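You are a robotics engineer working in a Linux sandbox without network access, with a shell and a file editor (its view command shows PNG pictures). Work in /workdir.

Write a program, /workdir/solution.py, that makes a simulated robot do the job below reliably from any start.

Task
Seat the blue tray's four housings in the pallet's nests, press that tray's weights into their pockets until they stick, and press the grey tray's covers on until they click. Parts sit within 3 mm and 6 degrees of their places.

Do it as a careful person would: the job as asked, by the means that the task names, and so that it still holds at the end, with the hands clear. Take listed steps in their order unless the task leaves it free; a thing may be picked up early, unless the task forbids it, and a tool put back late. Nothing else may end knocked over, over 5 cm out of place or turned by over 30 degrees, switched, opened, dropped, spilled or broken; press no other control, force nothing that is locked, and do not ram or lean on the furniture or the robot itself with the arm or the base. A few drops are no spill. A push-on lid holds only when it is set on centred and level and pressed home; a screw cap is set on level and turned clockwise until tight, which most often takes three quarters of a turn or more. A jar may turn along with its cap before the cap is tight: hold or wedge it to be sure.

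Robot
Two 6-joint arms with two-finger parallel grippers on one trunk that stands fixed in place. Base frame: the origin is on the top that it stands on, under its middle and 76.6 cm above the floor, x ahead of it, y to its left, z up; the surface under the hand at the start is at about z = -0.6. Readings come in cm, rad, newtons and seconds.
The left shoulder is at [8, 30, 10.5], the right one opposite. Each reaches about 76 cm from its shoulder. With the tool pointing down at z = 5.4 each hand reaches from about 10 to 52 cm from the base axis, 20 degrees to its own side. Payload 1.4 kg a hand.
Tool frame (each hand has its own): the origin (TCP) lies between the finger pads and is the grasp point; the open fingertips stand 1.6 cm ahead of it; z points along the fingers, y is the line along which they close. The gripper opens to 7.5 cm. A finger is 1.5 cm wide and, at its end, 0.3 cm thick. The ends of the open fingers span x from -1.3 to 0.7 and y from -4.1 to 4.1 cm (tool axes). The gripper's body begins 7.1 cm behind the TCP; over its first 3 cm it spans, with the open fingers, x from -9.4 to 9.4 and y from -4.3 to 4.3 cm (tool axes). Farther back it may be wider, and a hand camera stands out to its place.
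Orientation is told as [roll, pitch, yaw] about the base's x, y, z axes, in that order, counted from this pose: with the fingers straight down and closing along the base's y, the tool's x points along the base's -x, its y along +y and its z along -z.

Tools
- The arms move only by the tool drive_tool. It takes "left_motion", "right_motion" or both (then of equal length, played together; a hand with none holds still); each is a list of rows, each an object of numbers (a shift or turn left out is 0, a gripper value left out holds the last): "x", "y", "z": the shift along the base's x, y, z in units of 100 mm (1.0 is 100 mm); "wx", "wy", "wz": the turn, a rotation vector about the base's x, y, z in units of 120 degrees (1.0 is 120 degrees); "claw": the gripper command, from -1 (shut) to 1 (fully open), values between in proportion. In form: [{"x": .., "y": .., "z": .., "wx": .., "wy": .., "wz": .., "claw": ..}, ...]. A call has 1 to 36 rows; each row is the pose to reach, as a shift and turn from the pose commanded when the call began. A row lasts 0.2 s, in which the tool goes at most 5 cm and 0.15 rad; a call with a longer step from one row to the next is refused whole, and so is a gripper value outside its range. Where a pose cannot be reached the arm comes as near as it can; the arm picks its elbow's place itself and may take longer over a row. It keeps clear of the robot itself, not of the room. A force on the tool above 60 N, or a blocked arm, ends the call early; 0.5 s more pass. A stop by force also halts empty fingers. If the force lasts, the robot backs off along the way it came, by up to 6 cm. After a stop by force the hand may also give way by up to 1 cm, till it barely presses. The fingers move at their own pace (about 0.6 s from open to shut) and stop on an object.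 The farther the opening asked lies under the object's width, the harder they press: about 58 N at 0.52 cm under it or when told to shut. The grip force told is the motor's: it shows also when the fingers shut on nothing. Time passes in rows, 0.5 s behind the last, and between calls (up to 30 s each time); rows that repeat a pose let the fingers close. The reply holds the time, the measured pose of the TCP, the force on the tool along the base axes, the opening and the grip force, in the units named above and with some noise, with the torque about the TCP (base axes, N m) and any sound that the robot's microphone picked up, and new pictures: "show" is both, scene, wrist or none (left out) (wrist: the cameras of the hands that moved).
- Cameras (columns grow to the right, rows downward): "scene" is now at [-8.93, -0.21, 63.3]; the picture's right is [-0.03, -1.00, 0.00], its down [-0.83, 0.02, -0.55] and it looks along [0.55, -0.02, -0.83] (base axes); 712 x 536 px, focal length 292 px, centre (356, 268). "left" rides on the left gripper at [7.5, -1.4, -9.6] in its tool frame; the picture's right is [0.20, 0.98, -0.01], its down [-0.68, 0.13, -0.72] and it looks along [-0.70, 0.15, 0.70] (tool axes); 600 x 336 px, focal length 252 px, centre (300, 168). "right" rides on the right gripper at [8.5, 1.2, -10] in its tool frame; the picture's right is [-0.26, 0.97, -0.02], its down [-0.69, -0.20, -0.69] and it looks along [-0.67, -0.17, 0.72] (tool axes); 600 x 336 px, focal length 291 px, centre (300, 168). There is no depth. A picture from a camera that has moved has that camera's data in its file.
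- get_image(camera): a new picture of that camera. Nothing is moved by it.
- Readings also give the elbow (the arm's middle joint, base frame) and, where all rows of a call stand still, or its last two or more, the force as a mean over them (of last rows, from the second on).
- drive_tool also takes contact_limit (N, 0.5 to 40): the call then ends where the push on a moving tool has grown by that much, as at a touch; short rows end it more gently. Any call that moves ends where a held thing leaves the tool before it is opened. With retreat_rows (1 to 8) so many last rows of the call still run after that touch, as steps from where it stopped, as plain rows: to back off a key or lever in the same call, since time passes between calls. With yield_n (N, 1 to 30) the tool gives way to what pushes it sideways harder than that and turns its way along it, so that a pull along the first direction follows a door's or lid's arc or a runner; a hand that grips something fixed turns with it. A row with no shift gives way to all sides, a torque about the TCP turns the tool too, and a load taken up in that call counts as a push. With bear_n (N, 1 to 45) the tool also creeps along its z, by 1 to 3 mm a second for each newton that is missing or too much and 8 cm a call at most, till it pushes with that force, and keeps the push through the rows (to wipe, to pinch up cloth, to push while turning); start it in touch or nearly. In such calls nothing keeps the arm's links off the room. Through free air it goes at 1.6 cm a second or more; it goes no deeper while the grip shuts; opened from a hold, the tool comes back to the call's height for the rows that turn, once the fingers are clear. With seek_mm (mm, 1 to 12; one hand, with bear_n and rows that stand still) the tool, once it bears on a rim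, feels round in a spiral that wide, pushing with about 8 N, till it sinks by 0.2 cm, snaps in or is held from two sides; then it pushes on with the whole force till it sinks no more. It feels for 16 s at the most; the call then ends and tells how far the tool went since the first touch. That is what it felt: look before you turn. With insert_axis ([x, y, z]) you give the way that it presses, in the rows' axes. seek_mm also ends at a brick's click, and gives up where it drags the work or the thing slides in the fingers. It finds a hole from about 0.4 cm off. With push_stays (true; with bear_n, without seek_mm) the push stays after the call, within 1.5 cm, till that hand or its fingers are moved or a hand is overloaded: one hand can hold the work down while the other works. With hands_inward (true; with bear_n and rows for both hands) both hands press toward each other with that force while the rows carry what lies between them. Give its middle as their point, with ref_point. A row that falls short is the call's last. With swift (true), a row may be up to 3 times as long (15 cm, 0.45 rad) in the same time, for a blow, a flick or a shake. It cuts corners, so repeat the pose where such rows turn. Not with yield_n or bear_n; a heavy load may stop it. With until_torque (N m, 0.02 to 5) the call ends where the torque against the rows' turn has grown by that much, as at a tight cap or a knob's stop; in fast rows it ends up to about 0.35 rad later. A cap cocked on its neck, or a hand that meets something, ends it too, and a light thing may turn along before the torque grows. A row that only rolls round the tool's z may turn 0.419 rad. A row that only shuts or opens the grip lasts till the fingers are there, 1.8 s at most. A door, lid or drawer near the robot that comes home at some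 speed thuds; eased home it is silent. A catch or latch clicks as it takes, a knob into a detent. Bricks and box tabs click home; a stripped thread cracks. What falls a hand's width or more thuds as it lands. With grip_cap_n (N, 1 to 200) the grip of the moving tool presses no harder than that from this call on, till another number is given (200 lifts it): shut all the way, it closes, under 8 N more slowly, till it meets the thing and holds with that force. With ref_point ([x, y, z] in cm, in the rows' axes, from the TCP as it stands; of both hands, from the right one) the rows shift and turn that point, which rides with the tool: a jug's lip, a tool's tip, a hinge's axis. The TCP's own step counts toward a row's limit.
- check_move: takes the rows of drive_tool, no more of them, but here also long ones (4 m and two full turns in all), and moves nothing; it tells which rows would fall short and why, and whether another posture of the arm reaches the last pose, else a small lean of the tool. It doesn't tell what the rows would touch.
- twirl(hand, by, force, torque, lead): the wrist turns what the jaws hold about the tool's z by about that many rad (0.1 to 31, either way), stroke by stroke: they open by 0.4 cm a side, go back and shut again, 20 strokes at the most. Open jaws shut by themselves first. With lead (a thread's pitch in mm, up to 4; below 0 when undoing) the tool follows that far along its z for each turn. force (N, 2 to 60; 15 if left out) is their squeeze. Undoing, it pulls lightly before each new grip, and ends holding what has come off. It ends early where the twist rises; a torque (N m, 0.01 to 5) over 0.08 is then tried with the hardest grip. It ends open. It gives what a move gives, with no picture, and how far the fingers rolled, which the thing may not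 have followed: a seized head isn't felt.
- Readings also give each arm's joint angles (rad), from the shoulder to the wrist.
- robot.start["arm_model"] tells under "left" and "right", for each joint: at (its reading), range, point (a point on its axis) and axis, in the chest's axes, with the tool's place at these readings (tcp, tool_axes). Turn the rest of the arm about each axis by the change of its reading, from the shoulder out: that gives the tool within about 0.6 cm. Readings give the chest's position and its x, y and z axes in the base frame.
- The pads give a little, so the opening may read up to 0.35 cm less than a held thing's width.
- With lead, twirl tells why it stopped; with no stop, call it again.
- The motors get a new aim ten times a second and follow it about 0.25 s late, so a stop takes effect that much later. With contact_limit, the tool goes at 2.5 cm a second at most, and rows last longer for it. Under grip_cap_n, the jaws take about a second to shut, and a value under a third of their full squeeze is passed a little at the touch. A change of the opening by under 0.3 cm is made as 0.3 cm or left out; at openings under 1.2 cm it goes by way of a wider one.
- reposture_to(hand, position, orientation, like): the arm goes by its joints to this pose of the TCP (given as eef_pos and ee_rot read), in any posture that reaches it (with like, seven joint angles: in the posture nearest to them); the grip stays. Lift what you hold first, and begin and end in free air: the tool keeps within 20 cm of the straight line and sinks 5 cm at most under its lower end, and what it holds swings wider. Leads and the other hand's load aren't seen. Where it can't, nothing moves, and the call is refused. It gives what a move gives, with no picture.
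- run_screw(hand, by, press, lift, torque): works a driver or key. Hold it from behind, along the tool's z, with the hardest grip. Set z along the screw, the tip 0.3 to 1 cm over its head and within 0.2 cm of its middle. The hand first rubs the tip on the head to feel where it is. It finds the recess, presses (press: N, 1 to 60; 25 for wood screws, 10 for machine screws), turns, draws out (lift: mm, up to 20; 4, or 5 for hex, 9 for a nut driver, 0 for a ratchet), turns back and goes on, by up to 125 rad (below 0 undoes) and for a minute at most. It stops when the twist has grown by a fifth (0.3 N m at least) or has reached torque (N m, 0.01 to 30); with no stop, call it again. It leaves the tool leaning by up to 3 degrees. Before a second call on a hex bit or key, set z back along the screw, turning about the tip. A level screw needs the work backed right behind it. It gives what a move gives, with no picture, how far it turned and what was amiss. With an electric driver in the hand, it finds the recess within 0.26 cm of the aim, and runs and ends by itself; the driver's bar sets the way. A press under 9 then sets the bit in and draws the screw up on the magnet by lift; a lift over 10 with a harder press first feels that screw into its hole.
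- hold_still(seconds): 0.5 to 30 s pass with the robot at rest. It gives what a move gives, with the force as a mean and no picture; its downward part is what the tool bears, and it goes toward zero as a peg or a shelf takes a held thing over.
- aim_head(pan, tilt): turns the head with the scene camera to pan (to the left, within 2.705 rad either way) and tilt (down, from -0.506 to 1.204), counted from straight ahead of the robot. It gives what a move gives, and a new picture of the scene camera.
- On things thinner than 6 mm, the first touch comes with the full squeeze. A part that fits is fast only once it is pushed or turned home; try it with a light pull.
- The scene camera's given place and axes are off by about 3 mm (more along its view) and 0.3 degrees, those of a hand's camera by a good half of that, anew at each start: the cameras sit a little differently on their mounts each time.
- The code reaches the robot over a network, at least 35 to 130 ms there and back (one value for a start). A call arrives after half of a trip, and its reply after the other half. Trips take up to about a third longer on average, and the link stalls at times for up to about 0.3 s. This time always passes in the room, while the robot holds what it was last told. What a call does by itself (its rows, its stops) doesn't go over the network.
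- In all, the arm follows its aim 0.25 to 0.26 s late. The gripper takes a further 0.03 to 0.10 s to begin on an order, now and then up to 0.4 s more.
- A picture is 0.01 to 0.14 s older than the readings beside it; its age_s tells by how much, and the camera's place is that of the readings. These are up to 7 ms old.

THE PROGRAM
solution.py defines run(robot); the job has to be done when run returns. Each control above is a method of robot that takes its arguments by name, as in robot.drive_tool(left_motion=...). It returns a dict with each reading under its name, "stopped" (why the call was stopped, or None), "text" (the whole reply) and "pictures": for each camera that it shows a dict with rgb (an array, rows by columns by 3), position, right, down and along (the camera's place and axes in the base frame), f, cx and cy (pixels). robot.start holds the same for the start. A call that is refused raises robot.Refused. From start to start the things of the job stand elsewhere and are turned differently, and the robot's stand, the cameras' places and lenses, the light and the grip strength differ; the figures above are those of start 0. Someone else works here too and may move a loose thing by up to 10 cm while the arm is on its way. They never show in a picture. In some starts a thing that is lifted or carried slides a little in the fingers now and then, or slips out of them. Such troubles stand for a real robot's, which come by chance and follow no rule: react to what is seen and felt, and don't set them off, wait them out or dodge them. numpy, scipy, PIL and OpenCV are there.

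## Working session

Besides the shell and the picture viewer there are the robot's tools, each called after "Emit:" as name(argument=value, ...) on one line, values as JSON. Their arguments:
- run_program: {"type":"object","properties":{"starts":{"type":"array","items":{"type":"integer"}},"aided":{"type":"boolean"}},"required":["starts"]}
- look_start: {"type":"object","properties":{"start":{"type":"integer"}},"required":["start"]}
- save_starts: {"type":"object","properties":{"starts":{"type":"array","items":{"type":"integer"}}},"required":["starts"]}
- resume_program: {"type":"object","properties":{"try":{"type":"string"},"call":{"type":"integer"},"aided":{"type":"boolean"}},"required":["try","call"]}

Start 0 reads:
time: 0.0
left_eef_pos: [39.93, 29.6, 12.99]
left_ee_rot: [-0.008, -0.007, 0.009]
left_contact_force: [0.1, 0.3, -0.7]
left_torque: [0.01, 0.0, 0.02]
left_opening: 7.49
left_grasp_force: 0.1
left_joint angles: [0.005, 0.433, 0.0, 1.274, 1.428, 1.562, 0.014]
left_elbow: [19.11, 29.9, 34.5]
right_eef_pos: [39.92, -29.73, 13.05]
right_ee_rot: [0.005, -0.007, -0.009]
right_contact_force: [-0.6, 0.6, 0.1]
right_torque: [0.05, -0.01, 0.01]
right_opening: 7.49
right_grasp_force: 0.0
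right_joint angles: [0.003, 0.433, 0.0, 1.272, 1.428, 1.566, 0.012]
right_elbow: [19.1, -29.91, 34.49]
chest position: [0.0, 0.01, 10.5]
chest axes: [[1.0, 0.0, 0.0], [0.0, 1.0, 0.0], [0.0, 0.0, 1.0]]
head pan, tilt: [-0.03, 0.983]
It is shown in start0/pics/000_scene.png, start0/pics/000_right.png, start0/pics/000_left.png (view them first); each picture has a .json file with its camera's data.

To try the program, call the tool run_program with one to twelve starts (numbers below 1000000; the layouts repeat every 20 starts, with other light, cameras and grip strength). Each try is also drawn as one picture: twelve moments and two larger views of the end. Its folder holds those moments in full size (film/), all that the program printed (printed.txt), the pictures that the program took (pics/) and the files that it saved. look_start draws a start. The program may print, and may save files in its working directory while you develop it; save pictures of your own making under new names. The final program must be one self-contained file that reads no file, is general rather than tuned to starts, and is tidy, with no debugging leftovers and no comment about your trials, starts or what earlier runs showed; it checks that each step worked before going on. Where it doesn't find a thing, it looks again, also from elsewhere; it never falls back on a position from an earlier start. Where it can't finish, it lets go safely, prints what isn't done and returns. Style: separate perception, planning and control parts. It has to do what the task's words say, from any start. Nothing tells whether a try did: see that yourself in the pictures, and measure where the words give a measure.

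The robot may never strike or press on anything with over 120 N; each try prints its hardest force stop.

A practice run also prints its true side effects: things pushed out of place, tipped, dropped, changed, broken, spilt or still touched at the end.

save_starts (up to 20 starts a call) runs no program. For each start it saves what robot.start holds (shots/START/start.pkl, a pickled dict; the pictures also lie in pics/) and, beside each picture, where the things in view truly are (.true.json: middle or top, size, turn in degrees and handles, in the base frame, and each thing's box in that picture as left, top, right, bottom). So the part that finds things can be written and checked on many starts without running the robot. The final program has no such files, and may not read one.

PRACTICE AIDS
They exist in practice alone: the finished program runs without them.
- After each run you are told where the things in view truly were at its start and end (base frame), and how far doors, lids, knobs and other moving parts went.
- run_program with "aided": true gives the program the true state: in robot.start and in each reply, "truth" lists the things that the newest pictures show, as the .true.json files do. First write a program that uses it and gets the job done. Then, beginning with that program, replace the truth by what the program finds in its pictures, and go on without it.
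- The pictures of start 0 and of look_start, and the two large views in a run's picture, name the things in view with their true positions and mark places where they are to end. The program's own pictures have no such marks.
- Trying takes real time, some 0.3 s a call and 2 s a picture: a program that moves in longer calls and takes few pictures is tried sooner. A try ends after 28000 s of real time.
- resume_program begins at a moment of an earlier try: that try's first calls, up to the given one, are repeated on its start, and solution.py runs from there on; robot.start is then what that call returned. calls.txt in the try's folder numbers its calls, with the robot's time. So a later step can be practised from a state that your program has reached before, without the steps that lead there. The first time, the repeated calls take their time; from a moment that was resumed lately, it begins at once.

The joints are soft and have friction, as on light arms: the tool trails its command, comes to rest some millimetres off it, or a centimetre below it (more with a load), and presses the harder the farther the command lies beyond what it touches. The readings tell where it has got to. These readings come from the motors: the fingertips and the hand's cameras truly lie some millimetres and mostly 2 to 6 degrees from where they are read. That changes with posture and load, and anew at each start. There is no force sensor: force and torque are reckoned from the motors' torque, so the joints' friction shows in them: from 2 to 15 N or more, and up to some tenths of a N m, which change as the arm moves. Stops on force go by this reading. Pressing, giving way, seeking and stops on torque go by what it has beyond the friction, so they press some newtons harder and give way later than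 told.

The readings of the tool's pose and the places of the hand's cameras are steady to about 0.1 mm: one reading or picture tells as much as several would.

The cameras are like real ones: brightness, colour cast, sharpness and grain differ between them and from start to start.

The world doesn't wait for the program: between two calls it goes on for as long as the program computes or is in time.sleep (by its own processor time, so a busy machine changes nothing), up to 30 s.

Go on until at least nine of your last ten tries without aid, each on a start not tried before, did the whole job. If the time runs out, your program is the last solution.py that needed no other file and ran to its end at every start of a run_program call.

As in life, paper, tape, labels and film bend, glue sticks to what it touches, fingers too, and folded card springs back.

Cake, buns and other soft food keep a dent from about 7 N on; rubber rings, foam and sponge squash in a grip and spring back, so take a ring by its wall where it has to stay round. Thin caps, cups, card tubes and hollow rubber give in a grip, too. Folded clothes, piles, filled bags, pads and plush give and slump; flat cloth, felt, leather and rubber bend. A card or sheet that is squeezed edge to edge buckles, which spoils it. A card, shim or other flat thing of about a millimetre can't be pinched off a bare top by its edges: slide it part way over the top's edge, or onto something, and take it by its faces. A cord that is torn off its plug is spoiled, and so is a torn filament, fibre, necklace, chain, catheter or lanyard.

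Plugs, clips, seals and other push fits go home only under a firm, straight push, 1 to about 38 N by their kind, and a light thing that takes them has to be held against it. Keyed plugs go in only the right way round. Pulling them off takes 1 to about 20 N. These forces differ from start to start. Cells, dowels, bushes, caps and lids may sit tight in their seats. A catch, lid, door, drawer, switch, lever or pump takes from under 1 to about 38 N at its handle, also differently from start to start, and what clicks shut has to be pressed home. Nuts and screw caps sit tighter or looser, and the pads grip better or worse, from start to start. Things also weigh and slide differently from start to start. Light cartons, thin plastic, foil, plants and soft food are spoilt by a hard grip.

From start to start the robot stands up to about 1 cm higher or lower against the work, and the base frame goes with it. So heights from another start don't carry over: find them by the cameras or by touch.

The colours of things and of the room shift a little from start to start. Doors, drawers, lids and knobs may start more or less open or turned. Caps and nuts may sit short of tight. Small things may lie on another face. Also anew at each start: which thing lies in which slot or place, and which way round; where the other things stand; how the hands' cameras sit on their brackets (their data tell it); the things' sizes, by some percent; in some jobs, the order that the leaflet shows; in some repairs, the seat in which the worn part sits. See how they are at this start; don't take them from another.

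```bash
cd /workdir; ls -laR . | head -50; cat start0/pics/*.json; nproc; free -g; python3 -c "import cv2, scipy, numpy; print(cv2.__version__, scipy.__version__, numpy.__version__)"
```

```text
.:
total 16
drwxr-xr-x  4 agent agent 4096 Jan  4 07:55 .
drwxr-xr-x 22 root  root  4096 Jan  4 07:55 ..
drwxr-xr-x  2 agent agent 4096 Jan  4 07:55 pics
drwxr-xr-x  3 agent agent 4096 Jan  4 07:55 start0

./pics:
total 8
drwxr-xr-x 2 agent agent 4096 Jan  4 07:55 .
drwxr-xr-x 4 agent agent 4096 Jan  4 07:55 ..

./start0:
total 12
drwxr-xr-x 3 agent agent 4096 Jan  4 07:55 .
drwxr-xr-x 4 agent agent 4096 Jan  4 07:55 ..
drwxr-xr-x 2 agent agent 4096 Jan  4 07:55 pics

./start0/pics:
total 1056
drwxr-xr-x 2 agent agent   4096 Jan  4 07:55 .
drwxr-xr-x 3 agent agent   4096 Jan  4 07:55 ..
-rw-r--r-- 1 agent agent    191 Jan  1  1970 000_left.json
-rw-r--r-- 1 agent agent 257425 Jan  1  1970 000_left.png
-rw-r--r-- 1 agent agent    196 Jan  1  1970 000_right.json
-rw-r--r-- 1 agent agent 276595 Jan  1  1970 000_right.png
-rw-r--r-- 1 agent agent    195 Jan  1  1970 000_scene.json
-rw-r--r-- 1 agent agent 523270 Jan  1  1970 000_scene.png
{"position": [32.4, 28.32, 22.54], "right": [-0.2038, 0.979, -0.0003], "down": [0.6794, 0.1416, 0.72], "along": [0.7049, 0.1466, -0.694], "f": 252.5, "cx": 300.0, "cy": 168.0, "age_s": 0.024}{"position": [31.36, -28.45, 22.99], "right": [0.2684, 0.9629, 0.0275], "down": [0.685, -0.2109, 0.6974], "along": [0.6773, -0.1684, -0.7162], "f": 290.7, "cx": 300.0, "cy": 168.0, "age_s": 0.029}{"position": [-8.93, -0.21, 63.3], "right": [-0.0294, -0.9996, 0.0], "down": [-0.8317, 0.0245, -0.5546], "along": [0.5544, -0.0163, -0.8321], "f": 291.7, "cx": 356.0, "cy": 268.0, "age_s": 0.043}2
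               total        used        free      shared  buff/cache   available
Mem:               3           0           3           0           0           3
Swap:              0           0           0
4.12.0 1.16.1 2.3.5
```

View /workdir/start0/pics/000_scene.png

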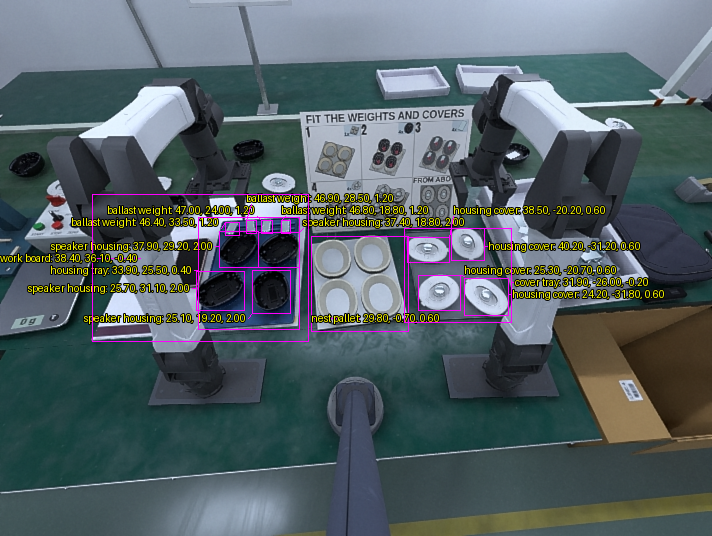

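View /workdir/start0/pics/000_right.png

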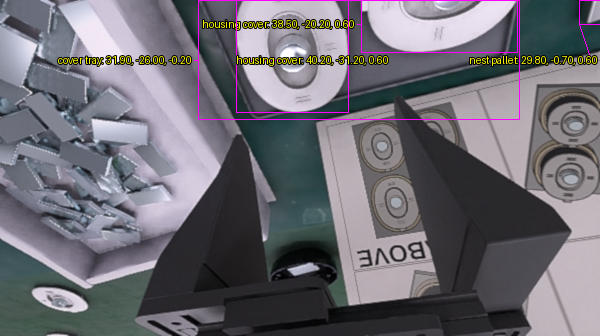

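View /workdir/start0/pics/000_left.png

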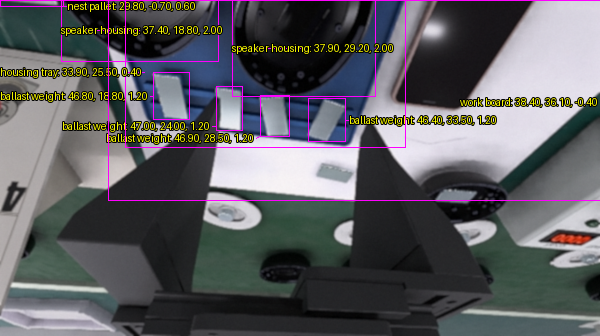

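Emit:
save_starts(starts=[0,1,2,3,4,5,6,7,8,9,10,11,12,13,14,15,16,17,18,19])

```text
shots/0: start.pkl, pics/000_scene.true.json, pics/000_right.true.json, pics/000_left.true.json
shots/1: start.pkl, pics/000_scene.true.json, pics/000_right.true.json, pics/000_left.true.json
shots/2: start.pkl, pics/000_scene.true.json, pics/000_right.true.json, pics/000_left.true.json
shots/3: start.pkl, pics/000_scene.true.json, pics/000_right.true.json, pics/000_left.true.json
shots/4: start.pkl, pics/000_scene.true.json, pics/000_right.true.json, pics/000_left.true.json
shots/5: start.pkl, pics/000_scene.true.json, pics/000_right.true.json, pics/000_left.true.json
shots/6: start.pkl, pics/000_scene.true.json, pics/000_right.true.json, pics/000_left.true.json
shots/7: start.pkl, pics/000_scene.true.json, pics/000_right.true.json, pics/000_left.true.json
shots/8: start.pkl, pics/000_scene.true.json, pics/000_right.true.json, pics/000_left.true.json
shots/9: start.pkl, pics/000_scene.true.json, pics/000_right.true.json, pics/000_left.true.json
shots/10: start.pkl, pics/000_scene.true.json, pics/000_right.true.json, pics/000_left.true.json
shots/11: start.pkl, pics/000_scene.true.json, pics/000_right.true.json, pics/000_left.true.json
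shots/12: start.pkl, pics/000_scene.true.json, pics/000_right.true.json, pics/000_left.true.json
shots/13: start.pkl, pics/000_scene.true.json, pics/000_right.true.json, pics/000_left.true.json
shots/14: start.pkl, pics/000_scene.true.json, pics/000_right.true.json, pics/000_left.true.json
shots/15: start.pkl, pics/000_scene.true.json, pics/000_right.true.json, pics/000_left.true.json
shots/16: start.pkl, pics/000_scene.true.json, pics/000_right.true.json, pics/000_left.true.json
shots/17: start.pkl, pics/000_scene.true.json, pics/000_right.true.json, pics/000_left.true.json
shots/18: start.pkl, pics/000_scene.true.json, pics/000_right.true.json, pics/000_left.true.json
shots/19: start.pkl, pics/000_scene.true.json, pics/000_right.true.json, pics/000_left.true.json
```

```bash
cd /workdir; ls -R shots | head -30; cat shots/0/pics/*scene*.true.json
```

```text
shots:
0
1
10
11
12
13
14
15
16
17
18
19
2
3
4
5
6
7
8
9

shots/0:
pics
start.pkl

shots/0/pics:
000_left.json
000_left.png
000_left.true.json
{"time_s": 0.0, "things": [{"name": "nest pallet", "centre": [29.8, -0.7, 0.6], "size": [21.0, 25.0, 2.6], "yaw": -83.0, "tilt": 0, "foot_top_z": [-0.6, 1.9], "box": [311, 236, 408, 331]}, {"name": "speaker housing", "centre": [25.1, 19.2, 2.0], "size": [10.6, 8.5, 3.6], "yaw": 17.0, "tilt": 0, "foot_top_z": [0.2, 3.8], "box": [252, 270, 290, 313]}, {"name": "speaker housing", "centre": [25.7, 31.1, 2.0], "size": [10.6, 8.5, 3.6], "yaw": -54.0, "tilt": 0, "foot_top_z": [0.2, 3.8], "box": [196, 271, 244, 310]}, {"name": "speaker housing", "centre": [37.4, 18.8, 2.0], "size": [10.6, 8.5, 3.6], "yaw": 135.0, "tilt": 0, "foot_top_z": [0.1, 3.8], "box": [258, 232, 299, 267]}, {"name": "speaker housing", "centre": [37.9, 29.2, 2.0], "size": [10.6, 8.5, 3.6], "yaw": 157.0, "tilt":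 0, "foot_top_z": [0.2, 3.8], "box": [219, 231, 258, 267]}, {"name": "ballast weight", "centre": [46.8, 18.8, 1.2], "size": [4.4, 2.2, 0.5], "yaw": -177.0, "tilt": 0, "foot_top_z": [1.0, 1.5], "box": [281, 220, 290, 233]}, {"name": "housing cover", "centre": [38.5, -20.2, 0.6], "size": [11.0, 8.5, 1.8], "yaw": -95.0, "tilt": 0, "foot_top_z": [-0.2, 1.5], "box": [407, 237, 449, 262]}, {"name": "ballast weight", "centre": [47.0, 24.0, 1.2], "size": [4.4, 2.2, 0.5], "yaw": -179.0, "tilt": 0, "foot_top_z": [1.0, 1.5], "box": [261, 220, 272, 233]}, {"name": "housing cover", "centre": [40.2, -31.2, 0.6], "size": [11.0, 8.5, 1.8], "yaw": 178.0, "tilt": 0, "foot_top_z": [-0.2, 1.5], "box": [451, 228, 484, 260]}, {"name": "ballast weight", "centre": [46.9, 28.5, 1.2], "size": [4.4, 2.2, 0.5], "yaw": -164.0, "tilt": 0, "foot_top_z": [1.0, 1.5], "box": [246, 220, 256, 233]}, {"name": "housing cover", "centre": [25.3, -20.7, 0.6], "size": [11.0, 8.5, 1.8], "yaw": 127.0, "tilt": 0, "foot_top_z": [-0.2, 1.5], "box": [418, 275, 460, 310]}, {"name": "ballast weight", "centre": [46.4, 33.5, 1.2], "size": [4.4, 2.2, 0.5], "yaw": 172.0, "tilt": 0, "foot_top_z": [1.0, 1.5], "box": [225, 222, 239, 235]}, {"name": "housing cover", "centre": [24.2, -31.8, 0.6], "size": [11.0, 8.5, 1.8], "yaw": 38.0, "tilt": 0, "foot_top_z": [-0.2, 1.5], "box": [464, 278, 508, 315]}, {"name": "housing tray", "centre": [33.9, 25.5, 0.4], "size": [22.0, 33.0, 1.2], "yaw": 93.0, "tilt": 0, "foot_top_z": [-0.2, 1.0], "box": [198, 217, 299, 329]}, {"name": "work board", "centre": [38.4, 36.1, -0.4], "size": [47.4, 44.1, 0.4], "yaw": -87.0, "tilt": 0, "foot_top_z": [-0.6, -0.2], "box": [92, 194, 308, 341]}, {"name": "cover tray", "centre": [31.9, -26.0, -0.2], "size": [22.0, 27.0, 0.9], "yaw": -88.0, "tilt": 0, "foot_top_z":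 [-0.6, 0.3], "box": [404, 228, 511, 322]}]}
```

```bash
cd /workdir; cat > /tmp/a.py <<'E'
import json,pickle
for s in range(20):
    t=json.load(open(f'shots/{s}/pics/000_scene.true.json'))
    d=pickle.load(open(f'shots/{s}/start.pkl','rb'))
    print('---',s,d['pictures']['scene']['position'],d['pictures']['scene']['f'],d['head pan, tilt'] if 'head pan, tilt' in d else '',d['left_eef_pos'],d['right_eef_pos'])
    for x in sorted(t['things'],key=lambda x:x['name']):
        print('  ',x['name'],x['centre'],x['size'],x['yaw'],x['tilt'],x['foot_top_z'],{k:v for k,v in x.items() if k not in('name','centre','size','yaw','tilt','foot_top_z','box')})
E
python3 /tmp/a.py | head -110; python3 -c "
import pickle
d=pickle.load(open('shots/0/start.pkl','rb'))
for k,v in d.items():
    if k!='pictures': print(k,v)
print({k:list(v) for k,v in d['pictures'].items()})
"
```

```text
--- 0 [-8.93 -0.21 63.3 ] 291.7 [-0.03, 0.983] [39.93, 29.6, 12.99] [39.92, -29.73, 13.05]
   ballast weight [46.8, 18.8, 1.2] [4.4, 2.2, 0.5] -177.0 0 [1.0, 1.5] {}
   ballast weight [47.0, 24.0, 1.2] [4.4, 2.2, 0.5] -179.0 0 [1.0, 1.5] {}
   ballast weight [46.9, 28.5, 1.2] [4.4, 2.2, 0.5] -164.0 0 [1.0, 1.5] {}
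   ballast weight [46.4, 33.5, 1.2] [4.4, 2.2, 0.5] 172.0 0 [1.0, 1.5] {}
   cover tray [31.9, -26.0, -0.2] [22.0, 27.0, 0.9] -88.0 0 [-0.6, 0.3] {}
   housing cover [38.5, -20.2, 0.6] [11.0, 8.5, 1.8] -95.0 0 [-0.2, 1.5] {}
   housing cover [40.2, -31.2, 0.6] [11.0, 8.5, 1.8] 178.0 0 [-0.2, 1.5] {}
   housing cover [25.3, -20.7, 0.6] [11.0, 8.5, 1.8] 127.0 0 [-0.2, 1.5] {}
   housing cover [24.2, -31.8, 0.6] [11.0, 8.5, 1.8] 38.0 0 [-0.2, 1.5] {}
   housing tray [33.9, 25.5, 0.4] [22.0, 33.0, 1.2] 93.0 0 [-0.2, 1.0] {}
   nest pallet [29.8, -0.7, 0.6] [21.0, 25.0, 2.6] -83.0 0 [-0.6, 1.9] {}
   speaker housing [25.1, 19.2, 2.0] [10.6, 8.5, 3.6] 17.0 0 [0.2, 3.8] {}
   speaker housing [25.7, 31.1, 2.0] [10.6, 8.5, 3.6] -54.0 0 [0.2, 3.8] {}
   speaker housing [37.4, 18.8, 2.0] [10.6, 8.5, 3.6] 135.0 0 [0.1, 3.8] {}
   speaker housing [37.9, 29.2, 2.0] [10.6, 8.5, 3.6] 157.0 0 [0.2, 3.8] {}
   work board [38.4, 36.1, -0.4] [47.4, 44.1, 0.4] -87.0 0 [-0.6, -0.2] {}
--- 1 [-8.990e+00  5.000e-02  6.322e+01] 312.0 [0.009, 0.993] [39.91, 29.68, 13.02] [39.93, -29.66, 13.04]
   ballast weight [50.9, 14.1, 1.5] [4.4, 2.2, 0.5] 159.0 0 [1.2, 1.7] {}
   ballast weight [51.9, 19.0, 1.5] [4.4, 2.2, 0.5] 163.0 0 [1.2, 1.7] {}
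   ballast weight [51.9, 24.6, 1.5] [4.4, 2.2, 0.5] -10.0 0 [1.2, 1.7] {}
   ballast weight [52.5, 30.1, 1.5] [4.4, 2.2, 0.5] 164.0 0 [1.2, 1.7] {}
   housing cover [36.7, -22.0, 0.9] [11.0, 8.5, 1.8] 0.0 0 [0.0, 1.8] {}
   housing cover [34.4, -33.6, 0.9] [11.0, 8.5, 1.8] 134.0 0 [0.0, 1.8] {}
   housing cover [24.9, -20.4, 0.9] [11.0, 8.5, 1.8] -41.0 0 [0.0, 1.8] {}
   housing cover [22.0, -32.7, 0.9] [11.0, 8.5, 1.8] 2.0 0 [0.0, 1.8] {}
   housing tray [39.2, 23.6, 0.6] [22.0, 33.0, 1.2] 83.0 0 [0.0, 1.2] {}
   mobile phone [43.8, 40.0, 0.5] [7.6, 15.6, 1.0] -96.0 0 [0.0, 1.0] {}
   nest pallet [29.7, -1.2, 0.9] [21.0, 25.0, 2.6] -92.0 0 [-0.4, 2.2] {}
   speaker housing [28.5, 19.3, 2.2] [10.6, 8.5, 3.6] 159.0 0 [0.4, 4.0] {}
   speaker housing [29.3, 31.3, 2.2] [10.6, 8.5, 3.6] -41.0 0 [0.4, 4.0] {}
   speaker housing [42.9, 17.6, 2.2] [10.6, 8.5, 3.6] -40.0 0 [0.4, 4.0] {}
   speaker housing [44.2, 29.8, 2.2] [10.6, 8.5, 3.6] 52.0 0 [0.4, 4.0] {}
   work board [45.5, 33.3, -0.2] [47.4, 44.1, 0.4] -97.0 0 [-0.4, 0.0] {}
--- 2 [-9.13  0.5  63.09] 353.7 [0.073, 1.012] [39.95, 29.61, 13.01] [39.97, -29.63, 13.05]
   ballast weight [47.9, 21.9, 1.8] [4.4, 2.2, 0.5] 173.0 0 [1.5, 2.0] {}
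   ballast weight [48.5, 26.8, 1.8] [4.4, 2.2, 0.5] 4.0 0 [1.5, 2.0] {}
   ballast weight [48.7, 32.3, 1.8] [4.4, 2.2, 0.5] -174.0 0 [1.5, 2.0] {}
   ballast weight [48.7, 36.9, 1.8] [4.4, 2.2, 0.5] -176.0 0 [1.5, 2.0] {}
   housing cover [34.1, -15.2, 1.2] [11.0, 8.5, 1.8] 93.0 0 [0.3, 2.1] {}
   housing cover [34.0, -26.2, 1.2] [11.0, 8.5, 1.8] 170.0 0 [0.3, 2.1] {}
   housing cover [22.9, -14.6, 1.2] [11.0, 8.5, 1.8] -115.0 0 [0.3, 2.1] {}
   housing cover [21.4, -25.6, 1.2] [11.0, 8.5, 1.8] -160.0 0 [0.3, 2.1] {}
   housing tray [35.5, 30.2, 0.9] [22.0, 33.0, 1.2] 87.0 0 [0.3, 1.5] {}
   nest pallet [29.4, 3.7, 1.2] [21.0, 25.0, 2.6] -93.0 0 [-0.1, 2.5] {}
   speaker housing [25.1, 25.2, 2.5] [10.6, 8.5, 3.6] 176.0 0 [0.7, 4.3] {}
   speaker housing [27.9, 36.0, 2.5] [10.6, 8.5, 3.6] -102.0 0 [0.7, 4.3] {}
   speaker housing [38.7, 24.4, 2.5] [10.6, 8.5, 3.6] -5.0 0 [0.7, 4.3] {}
   speaker housing [40.2, 35.8, 2.5] [10.6, 8.5, 3.6] 87.0 0 [0.7, 4.3] {}
   steel weight [36.6, -44.4, 1.9] [4.4, 2.2, 0.5] -128.0 12 [1.1, 2.7] {}
   work board [41.2, 40.2, 0.1] [47.4, 44.1, 0.4] -93.0 0 [-0.1, 0.3] {}
--- 3 [-9.41 -2.96 63.48] 355.4 [-0.421, 0.956] [39.98, 29.65, 13.03] [39.92, -29.65, 13.06]
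   ballast weight [46.9, -5.9, 1.6] [4.4, 2.2, 0.5] 170.0 0 [1.3, 1.8] {}
   ballast weight [47.9, -0.5, 1.6] [4.4, 2.2, 0.5] -3.0 0 [1.3, 1.8] {}
   ballast weight [48.5, 5.3, 1.6] [4.4, 2.2, 0.5] 171.0 0 [1.3, 1.8] {}
   ballast weight [48.5, 9.8, 1.6] [4.4, 2.2, 0.5] 165.0 0 [1.3, 1.8] {}
   housing cover [32.8, -41.8, 1.0] [11.0, 8.5, 1.8] -82.0 0 [0.1, 1.9] {}
   housing cover [31.8, -53.0, 1.0] [11.0, 8.5, 1.8] 178.0 0 [0.1, 1.9] {}
   housing cover [18.7, -40.0, 1.0] [11.0, 8.5, 1.8] 13.0 0 [0.1, 1.9] {}
   housing cover [19.4, -50.8, 1.0] [11.0, 8.5, 1.8] -5.0 0 [0.1, 1.9] {}
   leaflet [51.7, -34.3, 13.0] [42.0, 19.3, 26.5] -96.0 0 [-0.3, 26.3] {}
   mobile phone [39.3, 20.0, 0.6] [7.6, 15.6, 1.0] -95.0 0 [0.1, 1.1] {}
   nest pallet [27.9, -22.9, 1.0] [21.0, 25.0, 2.6] -94.0 0 [-0.3, 2.3] {}
   speaker housing [24.7, 1.2, 2.3] [10.6, 8.5, 3.6] -67.0 0 [0.5, 4.1] {}
   speaker housing [24.5, 12.1, 2.3] [10.6, 8.5, 3.6] -6.0 0 [0.5, 4.1] {}
   speaker housing [37.7, -3.3, 2.3] [10.6, 8.5, 3.6] 145.0 0 [0.5, 4.1] {}
   speaker housing [39.1, 8.2, 2.3] [10.6, 8.5, 3.6] -166.0 0 [0.5, 4.1] {}
   work board [41.1, 13.3, -0.1] [47.4, 44.1, 0.4] -96.0 0 [-0.3, 0.1] {}
--- 4 [-9.47 -1.26 62.84] 292.7 [-0.19, 1.049] [39.93, 29.66, 12.4] [39.92, -29.69, 13.07]
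   ballast weight [48.2, 12.0, 1.0] [4.4, 2.2, 0.5] 19.0 0 [0.7, 1.2] {}
   ballast weight [48.9, 16.7, 1.0] [4.4, 2.2, 0.5] 3.0 0 [0.7, 1.2] {}
   ballast weight [48.0, 21.8, 1.0] [4.4, 2.2, 0.5] 3.0 0 [0.7, 1.2] {}
   ballast weight [48.2, 27.7, 1.0] [4.4, 2.2, 0.5] -7.0 0 [0.7, 1.2] {}
   housing cover [38.1, -25.3, 0.4] [11.0, 8.5, 1.8] -4.0 0 [-0.4, 1.3] {}
   housing cover [37.0, -37.0, 0.4] [11.0, 8.5, 1.8] -175.0 0 [-0.4, 1.3] {}
   housing cover [24.3, -26.5, 0.4] [11.0, 8.5, 1.8] 176.0 0 [-0.4, 1.3] {}
   housing cover [23.1, -37.0, 0.4] [11.0, 8.5, 1.8] 171.0 0 [-0.4, 1.3] {}
   housing tray [35.3, 19.0, 0.1] [22.0, 33.0, 1.2] 92.0 0 [-0.5, 0.7] {}
   mobile phone [37.2, 36.3, 0.0] [7.6, 15.6, 1.0] -89.0 0 [-0.5, 0.5] {}
   nest pallet [30.8, -7.8, 0.4] [21.0, 25.0, 2.6] -91.0 0 [-0.8, 1.7] {}
   speaker housing [26.4, 12.7, 1.7] [10.6, 8.5, 3.6] 82.0 0 [-0.1, 3.5] {}
   speaker housing [26.7, 24.4, 1.7] [10.6, 8.5, 3.6] -24.0 0 [-0.1, 3.5] {}
   speaker housing [38.6, 13.1, 1.7] [10.6, 8.5, 3.6] 99.0 0 [-0.1, 3.5] {}
   speaker housing [38.6, 24.7, 1.7] [10.6, 8.5, 3.6] -165.0 0 [-0.1, 3.5] {}
   work board [39.7, 29.9, -0.7] [47.4, 44.1, 0.4] -90.0 0 [-0.8, -0.5] {}
--- 5 [-8.72  0.12 63.55] 295.3 [0.017, 0.948] [39.95, 29.67, 13.12] [39.93, -29.65, 13.06]
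   ballast weight [52.9, 20.9, 1.6] [4.4, 2.2, 0.5] 23.0 0 [1.3, 1.8] {}
   ballast weight [53.0, 26.3, 1.6] [4.4, 2.2, 0.5] -2.0 0 [1.3, 1.8] {}
   ballast weight [52.7, 30.7, 1.6] [4.4, 2.2, 0.5] 12.0 0 [1.3, 1.8] {}
   ballast weight [52.7, 36.5, 1.6] [4.4, 2.2, 0.5] -174.0 0 [1.3, 1.8] {}
   cover tray [34.2, -22.4, 0.2] [22.0, 27.0, 0.9] -91.0 0 [-0.3, 0.6] {}
   housing cover [42.1, -17.2, 1.0] [11.0, 8.5, 1.8] 34.0 0 [0.1, 1.9] {}
   housing cover [41.5, -27.9, 1.0] [11.0, 8.5, 1.8] -170.0 0 [0.1, 1.9] {}
   housing cover [29.7, -16.4, 1.0] [11.0, 8.5, 1.8] -45.0 0 [0.1, 1.9] {}
   housing cover [27.7, -26.8, 1.0] [11.0, 8.5, 1.8] 146.0 0 [0.1, 1.9] {}
   housing tray [40.0, 28.5, 0.7] [22.0, 33.0, 1.2] 90.0 0 [0.1, 1.3] {}
   nest pallet [34.6, 1.7, 1.0] [21.0, 25.0, 2.6] -86.0 0 [-0.3, 2.3] {}
   speaker housing [29.9, 22.9, 2.3] [10.6, 8.5, 3.6] -4.0 0 [0.5, 4.1] {}
   speaker housing [31.5, 34.1, 2.3] [10.6, 8.5, 3.6] 125.0 0 [0.5, 4.1] {}
   speaker housing [43.8, 24.1, 2.3] [10.6, 8.5, 3.6] -7.0 0 [0.5, 4.1] {}
   speaker housing [42.4, 36.0, 2.3] [10.6, 8.5, 3.6] 9.0 0 [0.5, 4.1] {}
   work board [44.6, 38.7, -0.1] [47.4, 44.1, 0.4] -91.0 0 [-0.3, 0.1] {}
--- 6 [-8.82 -0.23 63.43] 342.8 [-0.031, 0.963] [39.95, 29.65, 13.56] [39.93, -29.66, 13.07]
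   ballast weight [52.2, 15.4, 1.0] [4.4, 2.2, 0.5] -175.0 0 [0.8, 1.3] {}
   ballast weight [51.8, 20.8, 1.0] [4.4, 2.2, 0.5] -178.0 0 [0.8, 1.3] {}
   ballast weight [52.6, 25.2, 1.0] [4.4, 2.2, 0.5] 168.0 0 [0.8, 1.3] {}
   ballast weight [52.4, 30.4, 1.0] [4.4, 2.2, 0.5] -158.0 0 [0.8, 1.3] {}
   cover tray [32.6, -27.3, -0.4] [22.0, 27.0, 0.9] -92.0 0 [-0.8, 0.1] {}
   housing cover [39.6, -22.0, 0.5] [11.0, 8.5, 1.8] -61.0 0 [-0.4, 1.3] {}
   housing cover [40.1, -33.0, 0.5] [11.0, 8.5, 1.8] -162.0 0 [-0.4, 1.3] {}
stopped None
text time: 0.0
left_eef_pos: [39.93, 29.6, 12.99]
left_ee_rot: [-0.008, -0.007, 0.009]
left_contact_force: [0.1, 0.3, -0.7]
left_torque: [0.01, 0.0, 0.02]
left_opening: 7.49
left_grasp_force: 0.1
left_joint angles: [0.005, 0.433, 0.0, 1.274, 1.428, 1.562, 0.014]
left_elbow: [19.11, 29.9, 34.5]
right_eef_pos: [39.92, -29.73, 13.05]
right_ee_rot: [0.005, -0.007, -0.009]
right_contact_force: [-0.6, 0.6, 0.1]
right_torque: [0.05, -0.01, 0.01]
right_opening: 7.49
right_grasp_force: 0.0
right_joint angles: [0.003, 0.433, 0.0, 1.272, 1.428, 1.566, 0.012]
right_elbow: [19.1, -29.91, 34.49]
chest position: [0.0, 0.01, 10.5]
chest axes: [[1.0, 0.0, 0.0], [0.0, 1.0, 0.0], [0.0, 0.0, 1.0]]
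head pan, tilt: [-0.03, 0.983]
time 0.0
left_eef_pos [39.93, 29.6, 12.99]
left_ee_rot [-0.008, -0.007, 0.009]
left_contact_force [0.1, 0.3, -0.7]
left_torque [0.01, 0.0, 0.02]
left_opening 7.49
left_grasp_force 0.1
left_joint angles [0.005, 0.433, 0.0, 1.274, 1.428, 1.562, 0.014]
left_elbow [19.11, 29.9, 34.5]
right_eef_pos [39.92, -29.73, 13.05]
right_ee_rot [0.005, -0.007, -0.009]
right_contact_force [-0.6, 0.6, 0.1]
right_torque [0.05, -0.01, 0.01]
right_opening 7.49
right_grasp_force 0.0
right_joint angles [0.003, 0.433, 0.0, 1.272, 1.428, 1.566, 0.012]
right_elbow [19.1, -29.91, 34.49]
chest position [0.0, 0.01, 10.5]
chest axes [[1.0, 0.0, 0.0], [0.0, 1.0, 0.0], [0.0, 0.0, 1.0]]
head pan, tilt [-0.03, 0.983]
arm_model {'left': {'at': [0.00524, 0.43354, 0.0, 1.27426, 1.42733, 1.56137, 0.01449], 'range': [[-2.58309, 3.01942], [-1.53589, 2.05949], [0.0, 0.0], [0.03491, 3.05433], [-1.53589, 1.53589], [0.03491, 3.10669], [-2.05949, 2.05949]], 'point': [[6.0, 30.0, -4.09], [8.0, 29.99, 0.0], [8.0, 29.99, 0.0], [19.09, 29.93, 23.96], [44.18, 29.8, 26.56], [48.18, 29.78, 19.18], [44.25, 29.76, 15.63]], 'axis': [[0.0, 0.0, -1.0], [0.0053, 1.0, 0.0], [0.0, 0.0, 0.0], [0.0053, 1.0, 0.0], [0.0053, 1.0, 0.0], [1.0, -0.0053, 0.0065], [-0.0065, 0.0094, 0.9999]], 'slides': [False, False, False, False, False, False, False], 'tcp': [39.94, 29.6, 2.5], 'tool_axes': [[-0.9999, -0.0092, -0.0064], [-0.0092, 0.9999, -0.0094], [0.0065, -0.0094, -0.9999]]}, 'right': {'at': [0.00367, 0.43267, 0.0, 1.27287, 1.4282, 1.56486, 0.01222], 'range': [[-2.58309, 3.01942], [-1.53589, 2.05949], [0.0, 0.0], [0.03491, 3.05433], [-1.53589, 1.53589], [0.03491, 3.10669], [-2.05949, 2.05949]], 'point': [[6.0, -30.0, -4.09], [8.0, -29.99, 0.0], [8.0, -29.99, 0.0], [19.07, -29.95, 23.97], [44.15, -29.86, 26.63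], [48.16, -29.84, 19.26], [44.24, -29.84, 15.7]], 'axis': [[0.0, 0.0, 1.0], [-0.0037, 1.0, 0.0], [0.0, 0.0, 0.0], [-0.0037, 1.0, 0.0], [-0.0037, 1.0, 0.0], [-1.0, -0.0037, -0.0079], [0.0078, 0.006, -1.0]], 'slides': [False, False, False, False, False, False, False], 'tcp': [39.94, -29.72, 2.56], 'tool_axes': [[-0.9999, 0.0085, -0.0078], [0.0084, 0.9999, 0.0061], [0.0078, 0.006, -1.0]]}}
{'scene': ['position', 'right', 'down', 'along', 'f', 'cx', 'cy', 'age_s', 'rgb'], 'right': ['position', 'right', 'down', 'along', 'f', 'cx', 'cy', 'age_s', 'rgb'], 'left': ['position', 'right', 'down', 'along', 'f', 'cx', 'cy', 'age_s', 'rgb']}Traceback (most recent call last):
  File "/tmp/a.py", line 7, in <module>
    print('  ',x['name'],x['centre'],x['size'],x['yaw'],x['tilt'],x['foot_top_z'],{k:v for k,v in x.items() if k not in('name','centre','size','yaw','tilt','foot_top_z','box')})
    ~~~~~^^^^^^^^^^^^^^^^^^^^^^^^^^^^^^^^^^^^^^^^^^^^^^^^^^^^^^^^^^^^^^^^^^^^^^^^^^^^^^^^^^^^^^^^^^^^^^^^^^^^^^^^^^^^^^^^^^^^^^^^^^^^^^^^^^^^^^^^^^^^^^^^^^^^^^^^^^^^^^^^^^^^^^^^
BrokenPipeError: [Errno 32] Broken pipe
```

```bash
cd /workdir; mkdir -p v; python3 -c "
import cv2,numpy as np
im=cv2.imread('shots/0/pics/000_scene.png')
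cv2.imwrite('v/a.png',cv2.resize(im[95:345,180:530],None,fx=4,fy=4,interpolation=cv2.INTER_CUBIC))
ims=[cv2.imread(f'shots/{s}/pics/000_scene.png')[80:380,130:580] for s in range(1,13)]
cv2.imwrite('v/b.png',np.vstack([np.hstack(ims[i*3:i*3+3]) for i in range(4)]))
"
```

```text
(no output)
```

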